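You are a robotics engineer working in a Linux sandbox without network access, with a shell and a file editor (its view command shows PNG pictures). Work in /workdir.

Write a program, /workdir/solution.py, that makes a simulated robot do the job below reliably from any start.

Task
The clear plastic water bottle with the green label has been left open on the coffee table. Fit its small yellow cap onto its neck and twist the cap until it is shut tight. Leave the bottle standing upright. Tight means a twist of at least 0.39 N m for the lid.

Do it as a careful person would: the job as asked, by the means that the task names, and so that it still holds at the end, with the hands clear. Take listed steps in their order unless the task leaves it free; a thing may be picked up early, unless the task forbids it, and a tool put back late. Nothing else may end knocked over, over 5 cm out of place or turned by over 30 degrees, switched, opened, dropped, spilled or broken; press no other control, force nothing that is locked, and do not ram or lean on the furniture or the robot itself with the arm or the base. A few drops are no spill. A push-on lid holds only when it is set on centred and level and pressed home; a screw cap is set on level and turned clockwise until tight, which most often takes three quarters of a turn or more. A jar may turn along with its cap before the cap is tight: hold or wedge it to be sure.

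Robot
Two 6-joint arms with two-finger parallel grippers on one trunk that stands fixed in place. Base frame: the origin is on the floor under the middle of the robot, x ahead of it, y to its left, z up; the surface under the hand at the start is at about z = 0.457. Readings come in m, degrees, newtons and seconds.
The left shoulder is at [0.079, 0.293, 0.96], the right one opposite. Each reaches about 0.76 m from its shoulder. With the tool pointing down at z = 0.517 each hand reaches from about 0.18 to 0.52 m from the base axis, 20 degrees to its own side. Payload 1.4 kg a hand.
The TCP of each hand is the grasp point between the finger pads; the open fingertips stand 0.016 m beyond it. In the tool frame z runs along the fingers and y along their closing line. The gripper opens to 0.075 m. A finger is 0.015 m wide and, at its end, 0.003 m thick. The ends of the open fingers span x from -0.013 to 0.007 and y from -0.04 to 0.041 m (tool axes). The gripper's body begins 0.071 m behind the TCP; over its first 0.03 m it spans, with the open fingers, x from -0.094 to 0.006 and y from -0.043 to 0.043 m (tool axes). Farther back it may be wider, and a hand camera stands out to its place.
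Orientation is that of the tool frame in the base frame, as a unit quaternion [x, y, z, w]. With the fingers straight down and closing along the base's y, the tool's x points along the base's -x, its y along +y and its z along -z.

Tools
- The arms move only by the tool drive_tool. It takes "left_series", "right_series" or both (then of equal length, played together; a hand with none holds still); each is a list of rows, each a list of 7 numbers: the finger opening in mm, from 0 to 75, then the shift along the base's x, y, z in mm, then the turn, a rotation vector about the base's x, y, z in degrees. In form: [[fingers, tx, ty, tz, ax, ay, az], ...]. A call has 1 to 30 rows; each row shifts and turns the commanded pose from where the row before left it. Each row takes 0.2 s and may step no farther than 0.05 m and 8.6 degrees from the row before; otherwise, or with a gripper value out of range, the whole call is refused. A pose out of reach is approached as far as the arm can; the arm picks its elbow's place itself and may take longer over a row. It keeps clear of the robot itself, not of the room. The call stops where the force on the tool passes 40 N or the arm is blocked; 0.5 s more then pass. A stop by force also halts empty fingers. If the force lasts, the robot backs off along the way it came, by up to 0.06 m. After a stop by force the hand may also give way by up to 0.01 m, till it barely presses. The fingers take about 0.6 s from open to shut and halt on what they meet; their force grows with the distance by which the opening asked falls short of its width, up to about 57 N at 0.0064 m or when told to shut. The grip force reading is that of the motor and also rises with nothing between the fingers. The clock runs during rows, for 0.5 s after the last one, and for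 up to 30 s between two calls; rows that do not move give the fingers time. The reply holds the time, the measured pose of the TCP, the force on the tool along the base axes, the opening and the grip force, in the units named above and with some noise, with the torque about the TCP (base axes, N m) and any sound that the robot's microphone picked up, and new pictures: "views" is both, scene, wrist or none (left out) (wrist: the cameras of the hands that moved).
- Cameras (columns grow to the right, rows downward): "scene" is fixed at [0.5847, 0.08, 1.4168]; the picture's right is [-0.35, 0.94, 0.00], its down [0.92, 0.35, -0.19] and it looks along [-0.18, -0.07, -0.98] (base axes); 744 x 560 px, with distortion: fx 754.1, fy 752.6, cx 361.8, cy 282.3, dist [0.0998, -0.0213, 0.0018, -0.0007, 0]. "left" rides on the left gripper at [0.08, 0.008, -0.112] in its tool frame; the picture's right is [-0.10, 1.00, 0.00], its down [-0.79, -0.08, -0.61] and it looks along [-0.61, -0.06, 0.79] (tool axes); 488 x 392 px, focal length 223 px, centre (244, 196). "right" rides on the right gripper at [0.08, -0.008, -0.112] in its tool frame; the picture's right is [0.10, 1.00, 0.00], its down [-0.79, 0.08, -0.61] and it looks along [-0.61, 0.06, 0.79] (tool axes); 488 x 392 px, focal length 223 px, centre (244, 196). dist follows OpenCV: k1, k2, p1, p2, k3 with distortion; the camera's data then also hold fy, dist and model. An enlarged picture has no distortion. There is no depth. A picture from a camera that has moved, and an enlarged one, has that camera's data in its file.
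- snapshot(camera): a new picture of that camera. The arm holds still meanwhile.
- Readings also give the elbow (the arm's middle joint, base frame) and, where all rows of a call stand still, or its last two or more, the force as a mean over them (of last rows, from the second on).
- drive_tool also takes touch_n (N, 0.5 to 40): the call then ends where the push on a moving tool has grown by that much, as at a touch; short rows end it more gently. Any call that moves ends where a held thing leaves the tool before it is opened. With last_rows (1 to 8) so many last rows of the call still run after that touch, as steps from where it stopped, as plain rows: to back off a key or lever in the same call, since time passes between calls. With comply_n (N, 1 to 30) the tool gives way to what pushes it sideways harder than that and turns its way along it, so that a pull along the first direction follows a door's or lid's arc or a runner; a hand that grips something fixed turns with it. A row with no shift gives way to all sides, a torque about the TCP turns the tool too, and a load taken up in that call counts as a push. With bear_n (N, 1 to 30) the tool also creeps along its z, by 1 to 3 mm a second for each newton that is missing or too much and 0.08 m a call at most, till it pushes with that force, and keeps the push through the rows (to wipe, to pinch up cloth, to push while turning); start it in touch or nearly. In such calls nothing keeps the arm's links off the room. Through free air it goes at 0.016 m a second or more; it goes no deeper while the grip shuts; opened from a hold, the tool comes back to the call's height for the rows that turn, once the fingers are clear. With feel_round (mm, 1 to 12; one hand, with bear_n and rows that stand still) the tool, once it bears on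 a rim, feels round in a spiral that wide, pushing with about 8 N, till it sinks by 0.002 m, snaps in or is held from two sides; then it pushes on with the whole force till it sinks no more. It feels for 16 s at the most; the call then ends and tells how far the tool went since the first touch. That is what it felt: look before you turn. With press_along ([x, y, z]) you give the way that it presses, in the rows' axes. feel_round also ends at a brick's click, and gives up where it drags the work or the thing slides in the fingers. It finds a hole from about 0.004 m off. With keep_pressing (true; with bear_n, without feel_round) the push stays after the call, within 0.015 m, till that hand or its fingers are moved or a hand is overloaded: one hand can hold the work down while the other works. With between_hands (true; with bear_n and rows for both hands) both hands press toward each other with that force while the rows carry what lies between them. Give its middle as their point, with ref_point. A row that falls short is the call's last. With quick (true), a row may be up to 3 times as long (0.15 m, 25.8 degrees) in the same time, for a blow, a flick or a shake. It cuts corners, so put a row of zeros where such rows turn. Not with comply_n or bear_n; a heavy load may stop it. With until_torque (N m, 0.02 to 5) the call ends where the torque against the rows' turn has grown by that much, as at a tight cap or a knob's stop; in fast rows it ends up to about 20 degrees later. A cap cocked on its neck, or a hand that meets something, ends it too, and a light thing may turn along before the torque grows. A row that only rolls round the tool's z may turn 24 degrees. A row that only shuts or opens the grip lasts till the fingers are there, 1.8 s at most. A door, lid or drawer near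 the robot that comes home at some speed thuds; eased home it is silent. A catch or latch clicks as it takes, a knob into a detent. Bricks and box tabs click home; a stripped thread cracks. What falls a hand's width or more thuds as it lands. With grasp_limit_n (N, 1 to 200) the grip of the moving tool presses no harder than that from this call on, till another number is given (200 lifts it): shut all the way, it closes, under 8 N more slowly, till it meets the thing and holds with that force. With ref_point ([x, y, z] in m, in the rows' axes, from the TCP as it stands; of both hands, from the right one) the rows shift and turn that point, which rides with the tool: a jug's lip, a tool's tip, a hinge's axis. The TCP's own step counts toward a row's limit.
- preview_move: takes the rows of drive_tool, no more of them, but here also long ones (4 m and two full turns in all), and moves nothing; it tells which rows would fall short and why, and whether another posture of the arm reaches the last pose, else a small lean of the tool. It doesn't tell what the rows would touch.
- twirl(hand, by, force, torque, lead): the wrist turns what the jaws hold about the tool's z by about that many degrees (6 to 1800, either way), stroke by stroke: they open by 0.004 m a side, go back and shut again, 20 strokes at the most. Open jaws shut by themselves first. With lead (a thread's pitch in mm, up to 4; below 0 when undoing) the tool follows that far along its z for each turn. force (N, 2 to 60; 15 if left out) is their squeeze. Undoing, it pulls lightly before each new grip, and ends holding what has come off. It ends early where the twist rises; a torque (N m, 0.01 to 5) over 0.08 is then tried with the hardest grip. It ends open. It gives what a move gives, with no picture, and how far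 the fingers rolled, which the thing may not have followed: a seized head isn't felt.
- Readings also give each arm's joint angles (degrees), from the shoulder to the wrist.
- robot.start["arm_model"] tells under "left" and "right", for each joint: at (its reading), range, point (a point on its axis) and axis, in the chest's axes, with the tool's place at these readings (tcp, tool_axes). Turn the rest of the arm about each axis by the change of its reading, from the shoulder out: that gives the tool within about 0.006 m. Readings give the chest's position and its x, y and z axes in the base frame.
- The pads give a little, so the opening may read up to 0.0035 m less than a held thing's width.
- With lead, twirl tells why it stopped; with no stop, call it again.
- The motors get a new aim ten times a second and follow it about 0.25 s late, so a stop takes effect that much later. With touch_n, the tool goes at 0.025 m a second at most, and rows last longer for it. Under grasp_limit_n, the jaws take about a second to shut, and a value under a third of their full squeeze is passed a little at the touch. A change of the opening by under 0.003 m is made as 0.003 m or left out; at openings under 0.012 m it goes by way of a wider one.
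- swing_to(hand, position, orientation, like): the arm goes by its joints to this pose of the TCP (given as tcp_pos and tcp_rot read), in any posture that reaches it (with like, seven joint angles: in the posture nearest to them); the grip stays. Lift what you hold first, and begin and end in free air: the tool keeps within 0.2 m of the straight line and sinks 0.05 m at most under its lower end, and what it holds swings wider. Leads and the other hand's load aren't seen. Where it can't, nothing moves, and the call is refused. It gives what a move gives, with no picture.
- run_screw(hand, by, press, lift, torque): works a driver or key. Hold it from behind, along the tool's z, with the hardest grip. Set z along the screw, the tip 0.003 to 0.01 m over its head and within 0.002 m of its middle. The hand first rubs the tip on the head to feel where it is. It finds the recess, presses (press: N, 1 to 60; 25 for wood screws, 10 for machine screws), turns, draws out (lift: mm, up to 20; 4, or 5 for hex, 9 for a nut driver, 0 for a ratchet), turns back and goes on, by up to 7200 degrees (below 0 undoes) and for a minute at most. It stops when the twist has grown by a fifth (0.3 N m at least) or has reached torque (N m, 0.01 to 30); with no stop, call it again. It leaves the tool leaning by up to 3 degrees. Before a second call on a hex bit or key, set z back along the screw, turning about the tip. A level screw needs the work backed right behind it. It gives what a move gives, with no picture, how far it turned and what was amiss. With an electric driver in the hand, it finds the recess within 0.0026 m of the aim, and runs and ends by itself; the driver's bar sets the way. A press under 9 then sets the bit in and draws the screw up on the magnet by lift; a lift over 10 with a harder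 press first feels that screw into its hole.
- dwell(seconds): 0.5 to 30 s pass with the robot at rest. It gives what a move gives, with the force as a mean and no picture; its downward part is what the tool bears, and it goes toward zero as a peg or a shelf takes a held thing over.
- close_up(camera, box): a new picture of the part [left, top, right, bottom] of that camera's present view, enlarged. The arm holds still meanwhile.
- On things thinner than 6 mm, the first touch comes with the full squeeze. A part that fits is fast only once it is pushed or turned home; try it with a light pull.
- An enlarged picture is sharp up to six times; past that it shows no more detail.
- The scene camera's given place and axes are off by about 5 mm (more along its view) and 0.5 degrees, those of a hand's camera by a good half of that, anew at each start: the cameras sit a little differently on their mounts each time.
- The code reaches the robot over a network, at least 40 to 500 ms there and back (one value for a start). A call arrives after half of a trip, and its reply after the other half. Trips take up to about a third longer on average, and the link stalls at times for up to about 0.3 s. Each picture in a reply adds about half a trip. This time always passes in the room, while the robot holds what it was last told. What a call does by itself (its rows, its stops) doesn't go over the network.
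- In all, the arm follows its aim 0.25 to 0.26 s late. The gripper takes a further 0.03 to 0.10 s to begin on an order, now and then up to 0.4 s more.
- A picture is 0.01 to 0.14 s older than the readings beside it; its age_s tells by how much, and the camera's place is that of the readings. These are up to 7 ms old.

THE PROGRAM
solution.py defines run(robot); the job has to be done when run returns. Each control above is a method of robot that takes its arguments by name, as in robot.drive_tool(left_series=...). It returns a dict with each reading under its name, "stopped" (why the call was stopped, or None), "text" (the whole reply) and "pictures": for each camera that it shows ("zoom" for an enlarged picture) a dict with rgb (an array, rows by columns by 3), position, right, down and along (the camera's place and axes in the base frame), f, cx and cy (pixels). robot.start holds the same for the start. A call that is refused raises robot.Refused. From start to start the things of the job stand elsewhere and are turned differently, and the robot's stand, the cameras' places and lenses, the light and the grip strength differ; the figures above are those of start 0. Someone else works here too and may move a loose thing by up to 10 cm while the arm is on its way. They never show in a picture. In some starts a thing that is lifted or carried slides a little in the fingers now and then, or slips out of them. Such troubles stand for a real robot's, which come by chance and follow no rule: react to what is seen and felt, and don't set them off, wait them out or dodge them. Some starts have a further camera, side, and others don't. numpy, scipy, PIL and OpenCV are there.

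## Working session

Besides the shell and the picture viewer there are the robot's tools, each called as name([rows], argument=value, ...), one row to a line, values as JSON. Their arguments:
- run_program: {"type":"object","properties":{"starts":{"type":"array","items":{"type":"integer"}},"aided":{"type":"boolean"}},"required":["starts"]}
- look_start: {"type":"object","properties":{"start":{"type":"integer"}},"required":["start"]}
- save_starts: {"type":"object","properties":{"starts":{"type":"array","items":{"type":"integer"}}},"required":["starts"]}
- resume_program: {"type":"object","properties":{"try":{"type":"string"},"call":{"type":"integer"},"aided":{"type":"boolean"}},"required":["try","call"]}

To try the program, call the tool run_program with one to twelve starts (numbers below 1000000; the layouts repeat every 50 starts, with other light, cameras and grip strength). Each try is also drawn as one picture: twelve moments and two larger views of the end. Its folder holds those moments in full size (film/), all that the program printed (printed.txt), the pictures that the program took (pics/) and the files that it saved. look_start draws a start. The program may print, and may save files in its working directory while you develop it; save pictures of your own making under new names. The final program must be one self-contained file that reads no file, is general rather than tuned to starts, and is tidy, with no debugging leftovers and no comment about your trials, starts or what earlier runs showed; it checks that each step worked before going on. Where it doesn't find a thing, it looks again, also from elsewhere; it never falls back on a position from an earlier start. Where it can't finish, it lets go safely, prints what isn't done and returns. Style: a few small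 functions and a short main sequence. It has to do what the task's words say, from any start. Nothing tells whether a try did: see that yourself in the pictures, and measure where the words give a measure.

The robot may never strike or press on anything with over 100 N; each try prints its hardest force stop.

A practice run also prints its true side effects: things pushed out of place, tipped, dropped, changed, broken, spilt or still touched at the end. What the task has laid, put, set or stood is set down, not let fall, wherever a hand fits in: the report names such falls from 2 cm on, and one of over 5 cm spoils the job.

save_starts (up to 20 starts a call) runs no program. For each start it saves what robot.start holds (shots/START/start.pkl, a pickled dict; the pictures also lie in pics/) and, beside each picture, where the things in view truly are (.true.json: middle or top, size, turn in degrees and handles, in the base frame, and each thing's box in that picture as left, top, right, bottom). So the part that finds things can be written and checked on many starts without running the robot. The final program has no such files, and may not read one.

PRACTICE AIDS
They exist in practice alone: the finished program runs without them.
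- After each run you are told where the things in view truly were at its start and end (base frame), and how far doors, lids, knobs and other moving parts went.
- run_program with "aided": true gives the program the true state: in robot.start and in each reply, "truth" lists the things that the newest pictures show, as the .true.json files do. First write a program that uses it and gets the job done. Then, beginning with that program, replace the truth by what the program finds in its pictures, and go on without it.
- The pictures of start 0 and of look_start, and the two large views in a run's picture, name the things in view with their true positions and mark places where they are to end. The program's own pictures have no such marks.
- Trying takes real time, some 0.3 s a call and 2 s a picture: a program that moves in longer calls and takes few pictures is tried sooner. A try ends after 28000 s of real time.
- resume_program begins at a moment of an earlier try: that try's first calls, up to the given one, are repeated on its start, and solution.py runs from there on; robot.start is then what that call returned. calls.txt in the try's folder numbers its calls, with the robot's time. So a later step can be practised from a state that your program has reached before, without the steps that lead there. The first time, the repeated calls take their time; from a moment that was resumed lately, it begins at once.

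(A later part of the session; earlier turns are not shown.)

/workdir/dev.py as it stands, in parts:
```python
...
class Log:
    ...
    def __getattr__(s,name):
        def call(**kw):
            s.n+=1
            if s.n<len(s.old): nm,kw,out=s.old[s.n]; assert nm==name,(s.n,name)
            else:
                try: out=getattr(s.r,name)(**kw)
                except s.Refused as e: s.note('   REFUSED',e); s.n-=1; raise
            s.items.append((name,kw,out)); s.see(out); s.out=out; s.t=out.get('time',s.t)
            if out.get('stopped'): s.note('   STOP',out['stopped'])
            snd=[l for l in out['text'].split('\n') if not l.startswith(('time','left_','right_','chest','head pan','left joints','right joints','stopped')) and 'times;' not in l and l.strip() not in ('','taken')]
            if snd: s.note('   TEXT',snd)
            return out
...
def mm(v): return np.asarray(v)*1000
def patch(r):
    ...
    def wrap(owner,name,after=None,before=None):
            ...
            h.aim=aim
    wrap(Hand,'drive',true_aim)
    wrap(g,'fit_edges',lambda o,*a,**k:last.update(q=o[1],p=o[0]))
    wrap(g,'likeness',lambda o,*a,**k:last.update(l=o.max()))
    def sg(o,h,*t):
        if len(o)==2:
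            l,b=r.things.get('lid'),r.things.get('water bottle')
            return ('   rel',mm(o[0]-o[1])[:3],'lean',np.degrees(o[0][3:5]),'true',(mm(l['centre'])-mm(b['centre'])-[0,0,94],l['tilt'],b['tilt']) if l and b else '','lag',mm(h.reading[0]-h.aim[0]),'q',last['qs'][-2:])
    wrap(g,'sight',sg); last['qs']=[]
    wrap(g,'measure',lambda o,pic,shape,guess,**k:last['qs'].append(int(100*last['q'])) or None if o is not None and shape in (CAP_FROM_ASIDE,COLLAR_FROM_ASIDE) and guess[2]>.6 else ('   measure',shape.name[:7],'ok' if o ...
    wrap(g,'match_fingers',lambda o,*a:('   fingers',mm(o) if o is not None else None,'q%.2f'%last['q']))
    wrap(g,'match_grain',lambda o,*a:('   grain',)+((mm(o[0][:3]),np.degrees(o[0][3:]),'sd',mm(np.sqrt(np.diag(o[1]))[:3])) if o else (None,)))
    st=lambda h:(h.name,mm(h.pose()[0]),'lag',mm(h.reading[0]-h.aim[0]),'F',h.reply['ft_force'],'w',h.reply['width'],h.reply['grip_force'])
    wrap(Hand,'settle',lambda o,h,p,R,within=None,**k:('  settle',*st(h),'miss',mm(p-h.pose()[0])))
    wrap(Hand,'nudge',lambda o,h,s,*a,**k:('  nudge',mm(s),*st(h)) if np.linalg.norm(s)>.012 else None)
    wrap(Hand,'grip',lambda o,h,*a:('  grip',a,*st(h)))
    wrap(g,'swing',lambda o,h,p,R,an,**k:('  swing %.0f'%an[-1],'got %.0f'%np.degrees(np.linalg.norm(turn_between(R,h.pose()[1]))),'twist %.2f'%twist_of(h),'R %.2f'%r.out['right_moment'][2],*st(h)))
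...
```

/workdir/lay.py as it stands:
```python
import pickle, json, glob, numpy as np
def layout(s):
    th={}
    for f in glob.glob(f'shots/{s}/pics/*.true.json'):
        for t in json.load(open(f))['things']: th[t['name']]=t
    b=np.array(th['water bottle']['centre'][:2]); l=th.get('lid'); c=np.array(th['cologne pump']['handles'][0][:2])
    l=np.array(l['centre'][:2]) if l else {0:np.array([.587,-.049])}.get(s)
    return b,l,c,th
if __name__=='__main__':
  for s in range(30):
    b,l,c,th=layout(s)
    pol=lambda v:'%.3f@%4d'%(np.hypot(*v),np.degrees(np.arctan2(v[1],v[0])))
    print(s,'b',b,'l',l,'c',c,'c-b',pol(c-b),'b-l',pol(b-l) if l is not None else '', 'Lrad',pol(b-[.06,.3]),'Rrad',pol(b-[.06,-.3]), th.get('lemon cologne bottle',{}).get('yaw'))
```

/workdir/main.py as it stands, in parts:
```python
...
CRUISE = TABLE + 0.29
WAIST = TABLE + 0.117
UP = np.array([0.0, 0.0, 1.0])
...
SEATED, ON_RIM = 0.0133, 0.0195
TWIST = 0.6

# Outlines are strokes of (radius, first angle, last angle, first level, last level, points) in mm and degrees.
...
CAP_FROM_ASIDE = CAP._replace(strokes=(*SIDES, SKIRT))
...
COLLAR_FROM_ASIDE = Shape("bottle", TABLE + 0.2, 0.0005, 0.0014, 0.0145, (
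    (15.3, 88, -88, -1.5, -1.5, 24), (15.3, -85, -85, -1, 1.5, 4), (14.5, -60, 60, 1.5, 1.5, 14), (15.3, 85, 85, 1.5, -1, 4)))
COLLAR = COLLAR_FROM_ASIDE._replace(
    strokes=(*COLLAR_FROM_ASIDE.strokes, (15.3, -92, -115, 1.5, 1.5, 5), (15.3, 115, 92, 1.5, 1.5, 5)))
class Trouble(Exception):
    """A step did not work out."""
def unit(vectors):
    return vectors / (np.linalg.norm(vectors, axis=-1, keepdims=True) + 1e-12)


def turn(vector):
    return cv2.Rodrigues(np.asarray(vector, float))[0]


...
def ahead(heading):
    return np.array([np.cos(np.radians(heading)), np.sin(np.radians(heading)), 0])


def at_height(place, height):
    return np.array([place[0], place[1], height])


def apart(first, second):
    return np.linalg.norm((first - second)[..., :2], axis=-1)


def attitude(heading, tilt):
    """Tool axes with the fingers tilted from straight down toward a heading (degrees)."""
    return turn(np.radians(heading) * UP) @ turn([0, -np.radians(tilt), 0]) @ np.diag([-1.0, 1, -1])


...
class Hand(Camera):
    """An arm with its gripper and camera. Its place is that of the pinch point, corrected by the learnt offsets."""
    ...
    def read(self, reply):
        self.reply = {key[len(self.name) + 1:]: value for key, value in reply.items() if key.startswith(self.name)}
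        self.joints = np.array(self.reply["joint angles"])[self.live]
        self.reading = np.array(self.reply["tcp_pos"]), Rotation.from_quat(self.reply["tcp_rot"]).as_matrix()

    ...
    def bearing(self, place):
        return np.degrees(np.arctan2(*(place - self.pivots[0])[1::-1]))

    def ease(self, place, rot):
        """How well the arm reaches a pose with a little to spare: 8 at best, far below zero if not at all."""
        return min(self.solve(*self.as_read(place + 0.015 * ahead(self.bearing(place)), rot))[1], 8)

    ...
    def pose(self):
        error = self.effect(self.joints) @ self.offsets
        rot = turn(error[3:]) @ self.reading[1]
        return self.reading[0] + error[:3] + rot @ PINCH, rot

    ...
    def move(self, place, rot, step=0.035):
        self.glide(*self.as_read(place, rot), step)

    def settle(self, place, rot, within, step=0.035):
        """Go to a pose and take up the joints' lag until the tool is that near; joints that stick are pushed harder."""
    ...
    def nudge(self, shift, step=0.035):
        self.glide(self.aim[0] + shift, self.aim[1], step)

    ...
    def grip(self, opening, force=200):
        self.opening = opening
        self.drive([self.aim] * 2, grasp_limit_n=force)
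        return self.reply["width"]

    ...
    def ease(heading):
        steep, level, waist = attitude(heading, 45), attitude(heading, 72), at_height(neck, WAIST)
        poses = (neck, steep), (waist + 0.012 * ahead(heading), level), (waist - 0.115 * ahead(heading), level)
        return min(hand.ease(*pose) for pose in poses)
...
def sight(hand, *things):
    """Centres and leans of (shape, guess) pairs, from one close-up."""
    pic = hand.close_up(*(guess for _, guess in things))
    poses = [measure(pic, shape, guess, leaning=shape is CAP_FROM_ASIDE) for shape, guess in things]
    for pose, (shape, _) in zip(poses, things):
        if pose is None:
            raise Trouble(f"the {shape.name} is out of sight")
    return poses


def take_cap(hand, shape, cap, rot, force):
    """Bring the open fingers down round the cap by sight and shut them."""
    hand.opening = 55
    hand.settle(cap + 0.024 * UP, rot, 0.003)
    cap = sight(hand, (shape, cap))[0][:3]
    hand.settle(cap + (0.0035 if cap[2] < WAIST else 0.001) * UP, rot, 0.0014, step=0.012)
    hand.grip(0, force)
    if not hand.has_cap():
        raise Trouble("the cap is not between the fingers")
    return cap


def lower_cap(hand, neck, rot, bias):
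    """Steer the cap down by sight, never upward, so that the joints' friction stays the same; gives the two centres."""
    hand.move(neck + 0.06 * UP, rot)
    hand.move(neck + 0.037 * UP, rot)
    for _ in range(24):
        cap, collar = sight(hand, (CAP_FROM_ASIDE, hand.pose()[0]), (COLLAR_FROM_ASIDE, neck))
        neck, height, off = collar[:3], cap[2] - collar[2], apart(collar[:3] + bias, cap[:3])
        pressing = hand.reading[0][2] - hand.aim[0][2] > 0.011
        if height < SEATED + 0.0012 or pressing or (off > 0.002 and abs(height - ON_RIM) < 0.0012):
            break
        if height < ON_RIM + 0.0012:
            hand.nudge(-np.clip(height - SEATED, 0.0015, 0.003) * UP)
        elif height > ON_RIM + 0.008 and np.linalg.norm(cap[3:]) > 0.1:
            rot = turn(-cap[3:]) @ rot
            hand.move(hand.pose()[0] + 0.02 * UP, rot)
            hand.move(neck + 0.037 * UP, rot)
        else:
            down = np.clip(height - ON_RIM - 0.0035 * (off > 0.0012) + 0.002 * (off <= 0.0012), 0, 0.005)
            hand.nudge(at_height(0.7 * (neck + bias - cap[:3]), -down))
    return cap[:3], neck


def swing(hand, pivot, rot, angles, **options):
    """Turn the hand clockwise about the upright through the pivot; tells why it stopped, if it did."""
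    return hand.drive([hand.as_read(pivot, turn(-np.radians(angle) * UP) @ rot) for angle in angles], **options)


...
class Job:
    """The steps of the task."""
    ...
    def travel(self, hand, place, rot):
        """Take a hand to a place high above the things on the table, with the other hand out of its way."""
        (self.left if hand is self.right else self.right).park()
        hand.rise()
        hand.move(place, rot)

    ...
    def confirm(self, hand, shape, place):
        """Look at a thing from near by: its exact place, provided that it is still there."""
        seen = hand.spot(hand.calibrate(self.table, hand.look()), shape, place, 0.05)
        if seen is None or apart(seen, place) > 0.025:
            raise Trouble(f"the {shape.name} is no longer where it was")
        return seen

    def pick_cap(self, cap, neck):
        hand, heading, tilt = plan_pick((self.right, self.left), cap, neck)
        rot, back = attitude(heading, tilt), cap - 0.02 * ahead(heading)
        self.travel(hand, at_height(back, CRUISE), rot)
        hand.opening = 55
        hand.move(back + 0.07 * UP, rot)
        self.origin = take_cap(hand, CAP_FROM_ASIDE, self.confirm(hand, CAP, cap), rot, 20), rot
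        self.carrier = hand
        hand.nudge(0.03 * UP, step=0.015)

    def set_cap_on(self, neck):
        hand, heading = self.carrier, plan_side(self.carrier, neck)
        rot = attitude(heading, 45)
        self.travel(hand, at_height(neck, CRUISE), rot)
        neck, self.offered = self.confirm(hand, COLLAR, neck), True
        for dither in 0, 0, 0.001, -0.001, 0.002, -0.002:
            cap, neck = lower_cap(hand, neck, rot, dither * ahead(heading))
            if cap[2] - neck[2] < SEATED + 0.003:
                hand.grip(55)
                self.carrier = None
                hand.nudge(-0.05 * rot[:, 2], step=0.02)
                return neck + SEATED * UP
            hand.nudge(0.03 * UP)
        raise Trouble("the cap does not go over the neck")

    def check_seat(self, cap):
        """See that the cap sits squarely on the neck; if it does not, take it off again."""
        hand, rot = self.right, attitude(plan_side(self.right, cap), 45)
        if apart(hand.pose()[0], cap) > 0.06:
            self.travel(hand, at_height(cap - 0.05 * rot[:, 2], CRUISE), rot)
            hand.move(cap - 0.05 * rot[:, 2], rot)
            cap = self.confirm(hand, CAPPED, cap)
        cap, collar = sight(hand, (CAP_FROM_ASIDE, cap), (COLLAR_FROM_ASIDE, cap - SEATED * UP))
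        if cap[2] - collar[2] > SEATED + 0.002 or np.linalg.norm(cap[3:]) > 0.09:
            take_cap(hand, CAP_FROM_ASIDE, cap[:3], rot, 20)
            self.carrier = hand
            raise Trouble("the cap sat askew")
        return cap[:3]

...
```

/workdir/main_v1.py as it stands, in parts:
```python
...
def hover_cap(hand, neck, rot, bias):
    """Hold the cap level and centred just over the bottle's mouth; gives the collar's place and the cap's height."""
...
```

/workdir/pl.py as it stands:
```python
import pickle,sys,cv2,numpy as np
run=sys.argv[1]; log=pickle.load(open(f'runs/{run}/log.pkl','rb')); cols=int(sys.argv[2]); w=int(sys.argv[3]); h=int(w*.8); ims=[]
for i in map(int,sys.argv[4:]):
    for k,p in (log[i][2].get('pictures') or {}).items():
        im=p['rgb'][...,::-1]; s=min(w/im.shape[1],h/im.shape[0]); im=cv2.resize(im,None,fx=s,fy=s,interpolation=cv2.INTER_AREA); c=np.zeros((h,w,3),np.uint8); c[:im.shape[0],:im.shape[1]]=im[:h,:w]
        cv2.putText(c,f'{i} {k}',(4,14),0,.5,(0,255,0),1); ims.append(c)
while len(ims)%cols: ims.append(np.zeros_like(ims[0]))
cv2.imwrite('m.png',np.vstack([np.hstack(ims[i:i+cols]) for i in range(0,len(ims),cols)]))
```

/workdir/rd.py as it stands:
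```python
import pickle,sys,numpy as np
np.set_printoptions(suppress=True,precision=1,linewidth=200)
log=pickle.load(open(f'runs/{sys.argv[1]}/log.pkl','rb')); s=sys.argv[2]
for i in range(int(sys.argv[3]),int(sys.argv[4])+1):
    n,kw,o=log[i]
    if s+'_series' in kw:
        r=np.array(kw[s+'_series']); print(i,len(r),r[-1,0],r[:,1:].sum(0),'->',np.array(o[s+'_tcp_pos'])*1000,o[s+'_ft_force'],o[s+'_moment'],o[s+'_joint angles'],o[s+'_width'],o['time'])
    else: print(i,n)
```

```bash
cd /workdir && sed -i "s/'times;' not in l and/'times;' not in l and 'stops so far' not in l and/" dev.py; python3 rd.py 015_start22 right 17 22 | cut -c1-190; grep -v "TEXT" runs/015_start22/notes.txt | sed 's/  */ /g; s/np.float64//g; s/array//g; s/[][(),]//g; s/ lean / l /; s/\. / /g' | cut -c1-120 | awk '$1>=60' | grep -v "nudge\|SURVEY\|finger\|grain" | head -120
```

```text
17 1 55.0 [-1.9 -3.4 -3.  -0.4  0.8 -0.1] -> [515.2 -46.1 498.1] [-1.0, 1.1, 3.3] [-0.08, -0.03, -0.02] [28.5, 96.8, 0.0, 75.1, -38.7, 88.1, 0.8] 0.0551 38.4
18 close_up
19 2 55.0 [ -2.6   1.1 -21.3  -0.3   0.4   0.3] -> [510.7 -48.  475.9] [-8.3, -4.1, 13.3] [-0.31, -0.15, -0.17] [28.5, 101.3, 0.0, 69.9, -36.6, 88.1, 0.8] 0.0547 39.7
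20 1 55.0 [ 1.1  5.1  0.8  0.2 -0.9  0.5] -> [509.5 -45.6 475.9] [-10.3, -6.8, 16.9] [-0.06, 0.04, -0.04] [28.9, 101.2, 0.0, 69.7, -36.3, 88.3, 0.8] 0.0547 40.5
21 1 55.0 [ 1.3 -0.4 -1.7  0.4 -0.6 -0.1] -> [509.4 -45.7 475.6] [-11.4, -5.8, 18.4] [-0.24, 0.2, -0.16] [28.9, 101.3, 0.0, 69.6, -36.3, 88.3, 0.8] 0.0547 41.4
22 1 55.0 [ 4.6  0.5  0.5  0.7 -1.1 -0.2] -> [510.9 -47.  476.8] [0.6, 1.5, 0.8] [-0.04, 0.08, -0.01] [28.7, 100.9, 0.0, 69.3, -34.8, 88.3, 0.8] 0.0551 42.5
60 t88 rel  0.3 1.9 18.3 l -1.4 -1.2 true  2 0 19 2 1 lag 3.8 1.1 9.8 q 84 79
62 t89 rel -3.4 14.9 13.1 l -0.3 -1.6 true  3 3 19 3 3 lag  6 4.5 12.9 q 84 56
62 t89 PRINT RESULT -3.4 14.9 13.1
63 t90 PRINT BIAS 0 0
66 t92 rel  5.9 -5.5 45.4 l -4.2 -1.9 true  6 -6 46 1 0 lag -0.7 0.1 3.4 q 78 71
68 t93 rel  5.4 -5.6 38.9 l -3.2 -1.2 true  6 -6 39 1 0 lag  0.9 -2.2 2.5 q 78 64
70 t94 rel  1.7 -1 34.7 l -2.1 -0.6 true  2 -2 35 1 0 lag  0.7 -1.9 3.1 q 74 63
72 t95 rel  0.5 -0.5 30.1 l -1.7 -0.5 true  1 -2 30 1 0 lag  0.8 -2.1 3.4 q 81 63
74 t96 rel -0.5 -0.5 24.7 l -1.6 -0.3 true  0 -2 25 1 0 lag  0.1 -2.6 3  q 83 82
76 t97 rel -0.8 -0.5 19.3 l -0.9 -0.2 true  0 -2 20 1 0 lag -0.6 -2.7 2.7 q 81 80
78 t98 rel  0.2 1.4 18.8 l -0.8 -0.6 true  1 0 18 1 0 lag  0.6 -1.6 5  q 79 81
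80 t99 rel -0.5 3 12.3 l -0.9 -1.2 true  0 -1 12 1 0 lag -0.3 -2 2.3 q 83 83
80 t99 PRINT RESULT -0.5 3 12.3
81 t100 PRINT BIAS 0 0
84 t102 measure bottle FAIL 353.3 109.4 655.6 d -13.4 9.6 -2.1 l -0 -0 q0.38 l0.12 | lid 369 97 697 y-67 t1 bot 350 76 5
84 t102 PRINT close_bottle: the bottle is out of sight
84 t102 WITHDRAW | lid 369 97 697 y-67 t1 bot 350 76 563 y-6 t0
88 t106 measure bottle ok 347.4 73.4 660.8 d -1.1 -1.1 3.8 l  0 -0 q0.56 l0.82 | lid  326 -325 847 y-119 t38 bot 350 76 
94 t117 measure bottle ok 349.6 70.4 655.2 d  1.1 -1.1 -1.8 l -0 -0 q0.90 l0.97 | lid  328 -326 848 y-120 t39 bot 350 76
94 t117 SET_CAP_ON | lid  328 -326 848 y-120 t39 bot 350 76 563 y-6 t0
94 t117 plan_side 97.17522050908252
98 t124 measure bottle ok 348.6 77.5 655.1 d  0.6 2 -1.9 l  0 -0 q0.85 l0.74 | lid 351 65 748 y-68 t0 bot 350 76 563 y-6
98 t124 PRINT BIAS 0 0
101 t127 rel  1.7 -1.8 35.5 l -0.7 -0.2 true  2 -5 36 0 0 lag  1.3 -3.7 2.2 q 78 67
103 t128 rel  0.7 -1.7 30.7 l -0.4 -0.4 true  1 -4 31 0 0 lag  0.4 -3.6 2  q 80 71
105 t129 rel  0.9 -0.6 25.2 l -1.7 -0.5 true  1 -3 26 0 0 lag  1.3 -4.2 1.7 q 83 66
107 t130 rel -0 0.6 21.7 l -2 -0.5 true  0 -2 22 0 0 lag  0.9 -3 3  q 85 78
109 t131 rel  0.3 1.5 19.2 l -0.1 -0.9 true  0 -1 19 1 0 lag  1.1 -1.9 4.7 q 83 80
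111 t132 rel -0.4 2.8 14.1 l -2.1 -0.4 true  0 0 15 0 0 lag  0.9 -2.1 3.3 q 87 82
111 t132 PRINT RESULT -0.4 2.8 14.1
112 t134 PRINT BIAS 0 0
115 t135 rel -2.5 0.1 39.5 l -1.6 -0.5 true -2 -2 40 0 0 lag -0.6 -1.1 4  q 80 73
117 t136 rel -2.6 -1 33.1 l -0.4 0  true -2 -3 33 0 0 lag -2.3 -2 2.3 q 83 71
119 t137 rel -1.4 14.3 21.3 l -1.4 -0.3 true  0 -2 29 0 0 lag -1.9 -1.6 2.6 q 83 59
121 t138 rel  3.4 -9.7 25.6 l -2.1 -0.3 true  3 -11 26 0 0 lag  0.8 -0.7 -0.4 q 84 79
123 t140 rel  4.2 -5.4 25.7 l -0.7 -0.5 true  4 -9 27 0 0 lag  2 -4.2 3  q 83 67
125 t141 rel -0.3 -2.6 23.5 l -1.1 -0.2 true  0 -5 24 1 0 lag  0.1 -3.1 2.7 q 81 77
127 t142 rel -0.1 -1.4 23.8 l -1.4 -0.2 true  0 -3 24 1 0 lag  0.4 -3.7 3.8 q 85 70
129 t143 rel -0 -0.4 23.1 l -1.1 -0.1 true  0 -2 23 1 0 lag  0.1 -3.4 3.7 q 82 82
131 t144 rel  0.4 1.2 19  l -0.2 -0.2 true  1 -1 18 1 0 lag  1 -2.5 4.6 q 81 80
133 t145 rel  0.5 2.1 18.5 l -1 -0.8 true  2 1 19 1 1 lag 3.4 0.2 7.9 q 82 72
135 t146 rel  0.5 1.5 18.6 l -0.6 -0.7 true  3 1 19 2 2 lag  4.3 1.8 11.1 q 83 69
135 t146 PRINT RESULT  0.5 1.5 18.6
136 t147 PRINT BIAS 0 0
139 t149 rel  1.7 3 41.1 l -1.6 -0.2 true  2 1 42 1 0 lag -1.5 -1.6 5.2 q 79 74
141 t150 rel  0.8 3.7 35.3 l -1.4 0.1 true  1 1 36 1 0 lag -0.7 -0 4.5 q 80 71
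143 t151 rel  1 8 29.6 l -1.6 -0.3 true  2 1 33 1 0 lag 1.5 1.7 5.8 q 84 73
145 t152 rel -0.3 -0.4 26.8 l -1.6 -0.6 true  0 -3 28 1 0 lag 0.8 2.7 5.9 q 83 71
147 t153 rel -1.6 -4.1 19.8 l -1.8 0.2 true -2 -6 20 1 0 lag -1 0.3 3.6 q 82 80
149 t154 rel -0.9 -2.4 18.7 l -0.9 -0.1 true -1 -5 19 1 0 lag -0.1 1 5.6 q 83 79
151 t155 rel -0.7 -2.6 18.7 l -0.8 -0.4 true  0 -5 18 1 0 lag 0.3 1.8 8.5 q 82 80
153 t156 rel -0.4 -2.3 18.6 l -0.8 -0.3 true  0 -3 19 2 1 lag  1.5 4.1 11.6 q 83 71
153 t156 PRINT RESULT -0.4 -2.3 18.6
154 t157 PRINT BIAS 1.5 0
157 t159 rel  2.9 0.2 40.3 l -1.5 -0.1 true  3 -1 41 1 0 lag  0.4 -1.1 4.7 q 80 72
159 t160 rel  1.7 1.1 34.2 l -1.6 0  true  2 -2 35 1 0 lag  0.4 -1.6 4.4 q 79 68
161 t161 rel  1.1 -1 29.2 l -0.8 0.1 true  1 -3 30 1 0 lag -0.3 -1.3 3.8 q 83 71
163 t162 rel -0 -2.1 23.5 l -1.3 0.1 true  0 -4 24 1 0 lag -1.6 -3.1 2.9 q 83 72
165 t163 rel  2.8 0.2 24.7 l -1.3 -0.3 true  3 -1 25 1 0 lag -0.5 -1.9 4.7 q 83 74
167 t164 rel  2.3 0.2 22.3 l -1.6 -0.4 true  2 -2 23 1 0 lag -0.2 -2 4.1 q 83 77
169 t165 rel  2.6 0.5 19.2 l -0.4 -0.9 true  3 -2 20 1 0 lag  0.6 -1.3 5.6 q 82 79
171 t166 rel  2.6 1.6 18.8 l -0.7 -1  true  4 -1 19 1 0 lag  1.8 -0.5 8.4 q 78 78
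173 t168 rel  2.7 1.3 19  l -0.9 -1.3 true  5 1 20 2 2 lag  4.3 3.5 12.4 q 85 69
173 t168 PRINT RESULT  2.7 1.3 19 
174 t169 PRINT BIAS -1.5 0
177 t170 rel  3 4.2 39.9 l -1.7 -0.1 true  3 2 41 1 0 lag -0.1 -0.9 4.7 q 80 79
179 t171 rel  3.3 4.5 36.9 l -1.2 -0.6 true  4 2 38 1 0 lag 3.2 2.4 6.2 q 81 73
181 t173 rel -1.2 0.1 31.6 l -1.6 -0.6 true -1 -2 32 1 0 lag 2.4 0.6 5.8 q 81 66
183 t174 rel -2.4 -1.7 25.8 l -1 -0.3 true -2 -3 26 1 0 lag 1 0.1 4.7 q 84 67
185 t175 rel -3.4 -2.1 21.8 l -1.6 -0.2 true -3 -4 22 1 0 lag -0.6 -1.8 3.7 q 82 77
187 t176 rel -1.2 -0.2 22  l -1.6 -0.2 true -1 -2 22 1 0 lag  0.1 -1.3 3.7 q 82 76
189 t177 rel -1.3 -0.2 19.2 l -0.8 -0.1 true -1 -2 20 1 0 lag  0.1 -1.6 5.3 q 82 82
191 t178 rel -1.2 0.8 18.3 l -1.2 -0.5 true  0 -1 18 1 1 lag 2.3 0.4 8.1 q 86 77
193 t179 rel -1 0.6 17.9 l -1.5 -1  true  1 1 18 2 2 lag  4.5 2.9 11  q 85 77
195 t180 rel -0.8 1.2 17.4 l -0.9 -1  true  2 1 18 3 3 lag  5.8 5.5 14  q 82 62
195 t180 PRINT RESULT -0.8 1.2 17.4
196 t181 PRINT BIAS 0 1.5
199 t183 rel  3.2 4.5 41.8 l -1.8 -0.1 true  3 3 42 1 0 lag -1.1 -1.6 5.2 q 80 70
201 t184 rel  3.6 5.9 37.5 l -1.9 -0.1 true  4 4 38 1 0 lag 1.7 0.9 6.5 q 82 71
203 t185 rel  1.5 5.3 32.7 l -1.2 -0.3 true  2 2 34 1 0 lag 1.9 1.9 7  q 81 70
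205 t186 rel -0.8 1.4 27.7 l -1 -0.2 true -1 -1 28 1 0 lag 1.5 1.9 6  q 82 67
207 t187 rel -2.2 -0.3 21.9 l -1.7 0.1 true -2 -2 22 1 0 lag -0.5 0.4 5.2 q 86 79
209 t188 rel -2 -0.3 20.5 l -1.5 -0  true -2 -2 21 1 0 lag -1.9 -0.7 3.8 q 86 75
211 t190 rel -1.4 0.3 19.3 l -0.4 0.1 true -1 -2 20 1 0 lag -1.4 -0.4 5.3 q 84 76
213 t191 rel -1.3 1.2 18.5 l -1.1 -0.2 true  0 -1 19 1 1 lag 0.5 1.6 8.3 q 82 74
215 t192 rel  0.6 3.1 18.9 l -0.3 -1  true  2 1 19 2 1 lag  1.7 3.4 11.3 q 84 71
215 t192 PRINT RESULT  0.6 3.1 18.9
216 t193 PRINT BIAS 0 -1.5
219 t194 rel -1.6 1 39.2 l -1 0.2 true -1 -1 40 1 0 lag -2.1 -0.5 4.4 q 79 70
221 t196 rel -1.6 -0.7 34.1 l -0.7 0.1 true -1 -3 35 1 0 lag -3.1 -0.4 3.8 q 82 71
223 t196 rel -1.2 -1.7 27.7 l -1.1 0.2 true -1 -4 28 1 0 lag -3.7 -1.2 2.6 q 85 65
225 t198 rel  0.5 -1.1 23.4 l -1.8 -0  true  1 -4 24 1 0 lag -2.9 -0.8 2.8 q 83 76
227 t199 rel  1.1 -2.3 19.3 l -1.6 0.2 true  1 -4 20 1 0 lag -2.6 -1 3.3 q 84 79
229 t200 rel  2.9 -0.1 18.8 l -1.4 -0.8 true  3 -2 19 1 0 lag -0.6 0.7 6.1 q 83 77
231 t201 rel  3.1 0.1 18.9 l -1.5 -1  true  5 -1 19 1 1 lag 0.8 2.6 9.2 q 84 72
233 t202 rel  3.3 -0.2 19.1 l -1.3 -1.1 true  5 0 19 2 1 lag  1.7 4.2 12.5 q 86 78
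233 t202 PRINT RESULT  3.3 -0.2 19.1
234 t203 PRINT BIAS 3 0
237 t205 rel  3.9 1.4 39.4 l -1.2 -0.1 true  4 -1 40 1 0 lag  0.1 -1.1 4.5 q 80 75
239 t206 rel  2.7 1.8 33.4 l -1.4 0.1 true  3 -2 35 1 0 lag -0 -1 4.2 q 82 68
241 t207 rel  2.4 -1.4 29.6 l -0.6 0.1 true  2 -2 30 1 0 lag -0.6 -0.5 3.9 q 80 74
243 t208 rel  1.1 -0.4 23.4 l -1.1 0.2 true  1 -3 24 1 0 lag -2 -2.7 3.5 q 78 71
245 t209 rel  2.1 -0.4 22.9 l -1.2 -0  true  2 -2 23 1 0 lag -2.3 -2.2 3.2 q 82 77
247 t210 rel  3.5 1.3 19  l -1 -0.9 true  4 -1 20 1 0 lag -1.1 -1.4 3.9 q 80 80
249 t211 rel  5.5 2.6 19.5 l -0.3 0.1 true  6 1 20 1 0 lag 0.5 0.3 7.4 q 82 76
251 t212 rel  5.6 3.1 19.3 l -1.1 -0.6 true  6 1 19 1 1 lag  2.1 2.4 10.7 q 83 76
253 t213 rel  5.9 2.6 19.8 l -0.8 -0.6 true  8 3 20 2 2 lag  4.9 4.6 14.3 q 82 67
253 t213 PRINT RESULT  5.9 2.6 19.8
254 t214 PRINT BIAS 0 -3
257 t216 rel  5.9 4 41  l -2.5 -0.1 true  6 2 42 1 0 lag  1.1 -0.4 5.9 q 79 72
259 t217 rel  3.6 1.6 38.2 l -1.4 -0.5 true  4 -1 39 1 0 lag 3.1 2.1 7.5 q 80 77
261 t218 rel -0.2 -1.9 31.8 l -1.9 -0.6 true  0 -4 32 1 0 lag 2 1.6 6.3 q 80 71
263 t219 rel -0.9 -3.3 27  l -1.9 -0.5 true -1 -5 27 1 0 lag 1.6 1 6  q 82 66
265 t220 rel -3.4 -5.5 19.8 l -2.7 0.1 true -3 -7 20 1 0 lag -1 -1.3 4  q 82 82
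267 t221 rel -3.4 -4.9 18.9 l -0.8 0.3 true -2 -7 19 1 0 lag -0.7 -0.5 6  q 80 83
269 t222 rel  0.8 -0.6 18.8 l -1.1 -0.6 true  0 -4 19 1 0 lag 1.6 1.8 9.1 q 78 81
271 t224 rel -0 -1.7 18.6 l -0.8 -0.6 true  1 -3 19 2 1 lag  2.5 3.8 11.8 q 84 76
271 t224 PRINT RESULT -0 -1.7 18.6
272 t225 PRINT BIAS 0 0
275 t226 rel  0.6 -1.4 40.8 l -1.4 -0.2 true  1 -3 41 1 0 lag -0.7 -2.2 5.5 q 79 73
```

```bash
cd /workdir && python3 pl.py 015_start22 4 400 18 58 62 80 111 119 143 195; cat > t4.py <<'E'
import pickle
exec(open('main.py').read())
from lay import layout
for s in range(30):
    class R: start=pickle.load(open(f'shots/{s}/start.pkl','rb'))
    h=Hand(R,'right'); n=np.r_[layout(s)[0],.67]
    print(s,'%.2f'%apart(n,h.pivots[0]),[int(min(h.ease(n+z*UP,attitude(h.bearing(n)+w,t)) for z,t in((0,55),(.077,45),(.04,55)))) for w in (0,15,30,45,60)],end=' | ')
E
python3 t4.py
```

```text
0 0.67 [8, -2, -12, -28, -48] | 1 0.59 [8, 8, 8, 8, 0] | 2 0.61 [8, 8, 8, 8, -15] | 3 0.64 [8, 8, 8, -9, -30] | 4 0.53 [8, 8, 8, 8, 8] | 5 0.63 [8, 8, 8, -6, -27] | 6 0.32 [-3, 2, 8, 8, 8] | 7 0.61 [8, 8, 8, 8, -14] | 8 0.38 [8, 8, 8, 8, 8] | 9 0.43 [8, 8, 8, 8, 8] | 10 0.47 [8, 8, 8, 8, 8] | 11 0.44 [8, 8, 8, 8, 8] | 12 0.60 [8, 8, 8, 8, -8] | 13 0.53 [8, 8, 8, 8, 8] | 14 0.65 [8, 8, -3, -19, -39] | 15 0.44 [8, 8, 8, 8, 8] | 16 0.39 [8, 8, 8, 8, 8] | 17 0.55 [8, 8, 8, 8, 8] | 18 0.49 [8, 8, 8, 8, 8] | 19 0.40 [8, 8, 8, 8, 8] | 20 0.36 [8, 8, 8, 8, 8] | 21 0.55 [8, 8, 8, 8, 8] | 22 0.51 [8, 8, 8, 8, 8] | 23 0.54 [8, 8, 8, 8, 8] | 24 0.40 [8, 8, 8, 8, 8] | 25 0.42 [8, 8, 8, 8, 8] | 26 0.39 [8, 8, 8, 8, 8] | 27 0.66 [8, 8, -6, -21, -41] | 28 0.46 [8, 8, 8, 8, 8] | 29 0.54 [8, 8, 8, 8, 8] | 
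```

View /workdir/m.png

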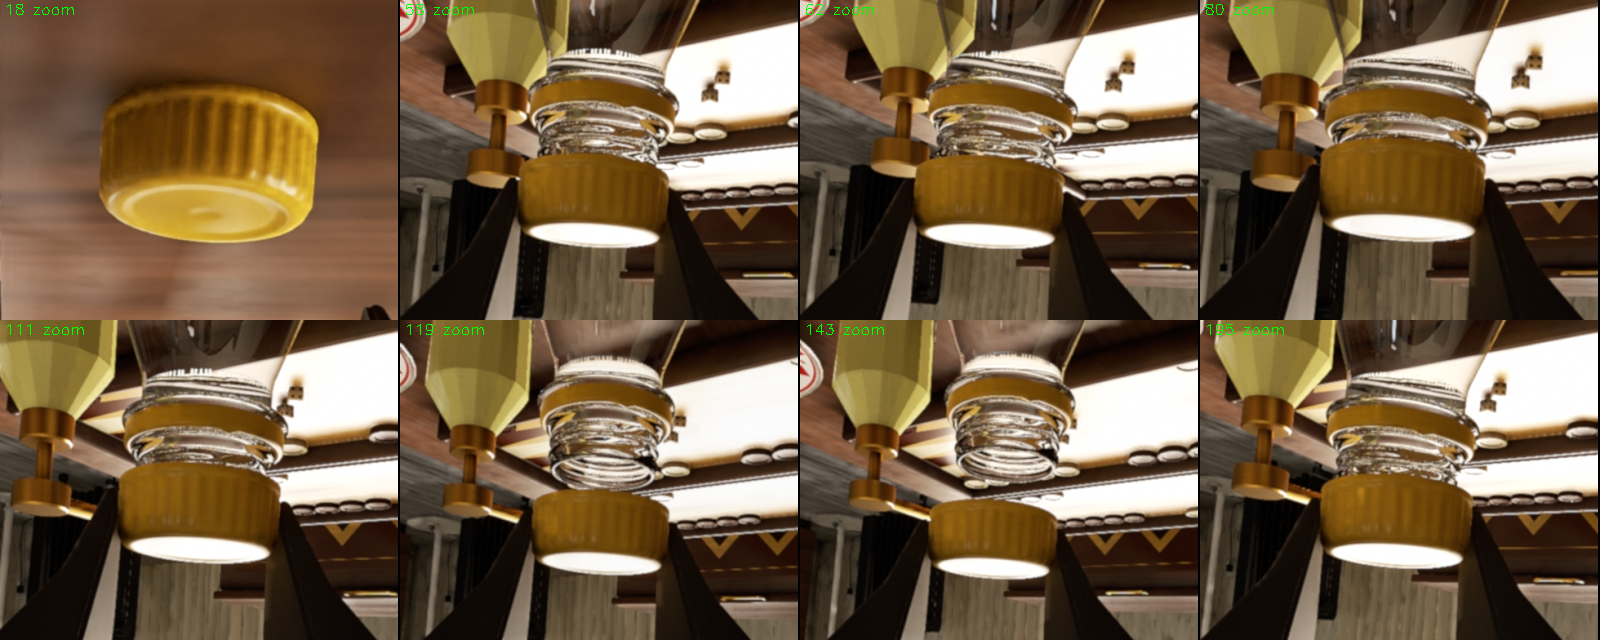

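```bash
cd /workdir && python3 - <<'E'
s=open('main.py').read()
def rep(a,b,n=1):
    global s
    assert s.count(a)>=1,a
    s=s.replace(a,b)
def between(a,b,new):
    global s
    i=s.index(a); j=s.index(b,i); s=s[:i]+new+s[j:]
rep("TWIST = 0.6\n","LEAN = 8\nTWIST = 0.6\n")
rep("leaning=shape is CAP_FROM_ASIDE)","leaning=shape is CAP_FROM_ASIDE and guess[2] > WAIST)")
rep("hand.settle(cap + (0.0035 if cap[2] < WAIST else 0.001) * UP, rot, 0.0014, step=0.012)","hand.settle(cap + (0.004 if cap[2] < WAIST else 0.001) * UP, rot, 0.0022, step=0.008)")
rep("hand.settle(cap + 0.024 * UP, rot, 0.003)","hand.settle(cap + 0.026 * UP, rot, 0.003)")
between('def lower_cap','def swing(','''def hover_cap(hand, neck, heading, rot, short):
    """Steer the cap by sight to just over the mouth, a little short of it and with its near edge low.

    It only ever comes down, which keeps the joints' friction the same. Gives the collar's place.
    """
    sightings = [neck]
    hand.move(neck + 0.06 * UP, rot)
    hand.move(neck + 0.038 * UP, rot)
    for _ in range(14):
        cap, collar = sight(hand, (CAP_FROM_ASIDE, hand.pose()[0]), (COLLAR_FROM_ASIDE, neck))
        sightings.append(collar[:3])
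        neck, askew = np.median(sightings[-4:], axis=0), cap[3:] - np.radians(LEAN) * ahead(heading - 90)
        miss = neck - short * ahead(heading) + (ON_RIM + 0.0045) * UP - cap[:3]
        if miss[2] < -0.008 and np.linalg.norm(askew) > 0.08:
            rot = turn(-askew) @ rot
            hand.move(neck + 0.06 * UP, rot)
            hand.move(neck + 0.038 * UP, rot)
        elif miss[2] > -0.002 and abs(miss @ ahead(heading)) < 0.0018 and abs(miss @ ahead(heading + 90)) < 0.001:
            break
        else:
            hand.nudge(at_height(0.6 * miss, np.clip(miss[2], -0.005, 0)))
    return neck


def hook_cap(hand, neck, heading):
    """Let the cap down on the rim and slide it ahead till its edge hooks the neck and it sinks; tells whether it did."""
    hand.nudge(-0.006 * UP, step=0.003)
    for _ in range(7):
        cap, collar = sight(hand, (CAP_FROM_ASIDE, hand.pose()[0]), (COLLAR_FROM_ASIDE, neck))
        miss, pressing = neck - cap[:3], hand.reading[0][2] - hand.aim[0][2] > 0.008
        if -miss[2] < ON_RIM - 0.0032:
            return True
        if miss @ ahead(heading) < -0.002:
            break
        hand.nudge(0.0012 * ahead(heading) - (0.0003 if pressing else 0.002) * UP)
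    return False


''')
between('    def set_cap_on','    def check_seat','''    def set_cap_on(self, neck):
        hand, heading = self.carrier, self.carrier.bearing(neck)
        rot = attitude(heading, self.tilt + LEAN)
        self.travel(hand, at_height(neck, CRUISE), attitude(heading, 45))
        neck, self.offered = self.confirm(hand, COLLAR, neck), True
        for short in 0.003, 0.003, 0.0045, 0.0015, 0.006:
            neck = hover_cap(hand, neck, heading, rot, short)
            if hook_cap(hand, neck, heading):
                hand.grip(55)
                self.carrier = None
                hand.nudge(-0.05 * rot[:, 2], step=0.02)
                return neck + SEATED * UP
            hand.nudge(0.03 * UP)
        raise Trouble("the cap does not go over the neck")

''')
rep("        self.carrier = hand\n        hand.nudge(0.03","        self.carrier, self.tilt = hand, tilt\n        hand.nudge(0.03")
open('main.py','w').write(s)
E
cat > exp1.py <<'E'

def _exp(self, neck):
    hand, heading = self.carrier, self.carrier.bearing(neck)
    rot = attitude(heading, self.tilt + LEAN)
    self.travel(hand, at_height(neck, CRUISE), attitude(heading, 45))
    neck = self.confirm(hand, COLLAR, neck)
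    for short,side in (3,0),(3,0),(3,0),(5,0),(1,0),(3,1.5),(3,-1.5),(3,0):
        print('BIAS',short,side)
        neck=hover_cap(hand,neck,heading,rot,short/1000)
        if side: hand.nudge(side/1000*ahead(heading+90))
        print('HOOK')
        print('RESULT',hook_cap(hand,neck,heading))
        hand.nudge(0.03*UP)
    raise SystemExit
Job.set_cap_on=_exp
E
python3 - <<'E'
d=open('/workdir/dev.py').read()
a=d.index("    def sg(o"); b=d.index("    wrap(g,'sight'")
d=d[:a]+'''    def sg(o,h,*t):
        if len(o)==2:
            l,b=r.things.get('lid'),r.things.get('water bottle'); fw=unit(at_height(h.pose()[1][:,2],0)); M=np.array([fw,np.cross(UP,fw),UP]); f=lambda v:' '.join('%.1f'%x for x in v)
            tr=''
            if l and b: tr='T '+f(M@(mm(l['centre'])-mm(b['centre'])-[0,0,94]))+' t%s/%s'%(l['tilt'],b['tilt'])
            return ('  rel',f(M@mm(o[0]-o[1])[:3]),'L',f(np.degrees(M@o[0][3:])[:2]),tr,'N',f(M@mm(o[1][:3]-t[1][1])),'lag %.1f'%mm(h.reading[0]-h.aim[0])[2],'q',*last['qs'][-2:])
'''+d[b:]
open('/workdir/dev.py','w').write(d)
E
cat main.py dev.py exp1.py > solution.py; python3 -c "exec(open('solution.py').read())"
```

```text
(no output)
```

resume_program(try="013_start22", call=14, aided=true)

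```text
start 22: the program ran to its end; ended at 173 s after 174 calls; force stops 0; side effects: water bottle/cap is still touched; picture: runs/016_start22/film.png
truly, at the start (base frame, m): water bottle middle [0.369, 0.1, 0.563], turned -6.0 degrees; cologne pump middle [0.381, 0.298, 0.621], slid to -0.0 (shut 0.0, open 0.014); lid middle [0.516, -0.049, 0.463], turned -135.0 degrees; lemon cologne bottle middle [0.389, 0.29, 0.526], turned -135.0 degrees
truly, at the end (base frame, m): water bottle middle [0.367, 0.099, 0.563], turned -6.0 degrees; lid middle [0.363, 0.094, 0.691], turned -112.0 degrees; cologne pump middle [0.381, 0.298, 0.621], slid to -0.0 (shut 0.0, open 0.014); lemon cologne bottle middle [0.389, 0.29, 0.526], turned -135.0 degrees; television remote channel three key middle [0.588, 0.167, 0.477], slid to -0.0 (shut 0.0, open 0.003); television remote channel four key middle [0.605, 0.15, 0.477], slid to -0.0 (shut 0.0, open 0.003); television remote channel one key middle [0.605, 0.184, 0.477], slid to -0.0 (shut 0.0, open 0.003); television remote channel two key middle [0.622, 0.167, 0.477], slid to -0.0 (shut 0.0, open 0.003); television remote softer key middle [0.626, 0.205, 0.477], slid to -0.0 (shut 0.0, open 0.003); television remote last channel key middle [0.643, 0.188, 0.477], slid to -0.0 (shut 0.0, open 0.003); television remote middle [0.643, 0.205, 0.466], turned -45.0 degrees; television remote louder key middle [0.649, 0.228, 0.477], slid to -0.0 (shut 0.0, open 0.003); backgammon checker middle [0.128, 0.309, 0.469], turned -135.0 degrees; backgammon checker middle [0.153, 0.334, 0.469], turned -135.0 degrees; television remote next channel key middle [0.666, 0.211, 0.477], slid to -0.0 (shut 0.0, open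 0.003); air conditioner remote power key middle [0.693, 0.085, 0.477], slid to -0.0 (shut 0.0, open 0.003)
truly, parts that move: cologne pump slides from 0 (shut) to 14 (open) mm: -0 at the start, -0 to -0 on the way, -0 at the end; television remote channel four key slides from 0 (shut) to 3 (open) mm: -0 at the start, -0 to -0 on the way, -0 at the end; television remote channel three key slides from 0 (shut) to 3 (open) mm: -0 at the start, -0 to -0 on the way, -0 at the end; air conditioner remote power key slides from 0 (shut) to 3 (open) mm: -0 at the start, -0 to -0 on the way, -0 at the end; television remote channel two key slides from 0 (shut) to 3 (open) mm: -0 at the start, -0 to -0 on the way, -0 at the end; television remote channel one key slides from 0 (shut) to 3 (open) mm: -0 at the start, -0 to -0 on the way, -0 at the end; television remote last channel key slides from 0 (shut) to 3 (open) mm: -0 at the start, -0 to -0 on the way, -0 at the end; air conditioner remote warmer key slides from 0 (shut) to 3 (open) mm: -0 at the start, -0 to -0 on the way, -0 at the end
BIAS 3 0
HOOK
RESULT True
BIAS 3 0
HOOK
RESULT False
BIAS 3 0
HOOK
RESULT True
BIAS 5 0
HOOK
RESULT False
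BIAS 1 0
HOOK
RESULT True
BIAS 3 1.5
HOOK
RESULT False
BIAS 3 -1.5
HOOK
RESULT False
BIAS 3 0
HOOK
RESULT False
```

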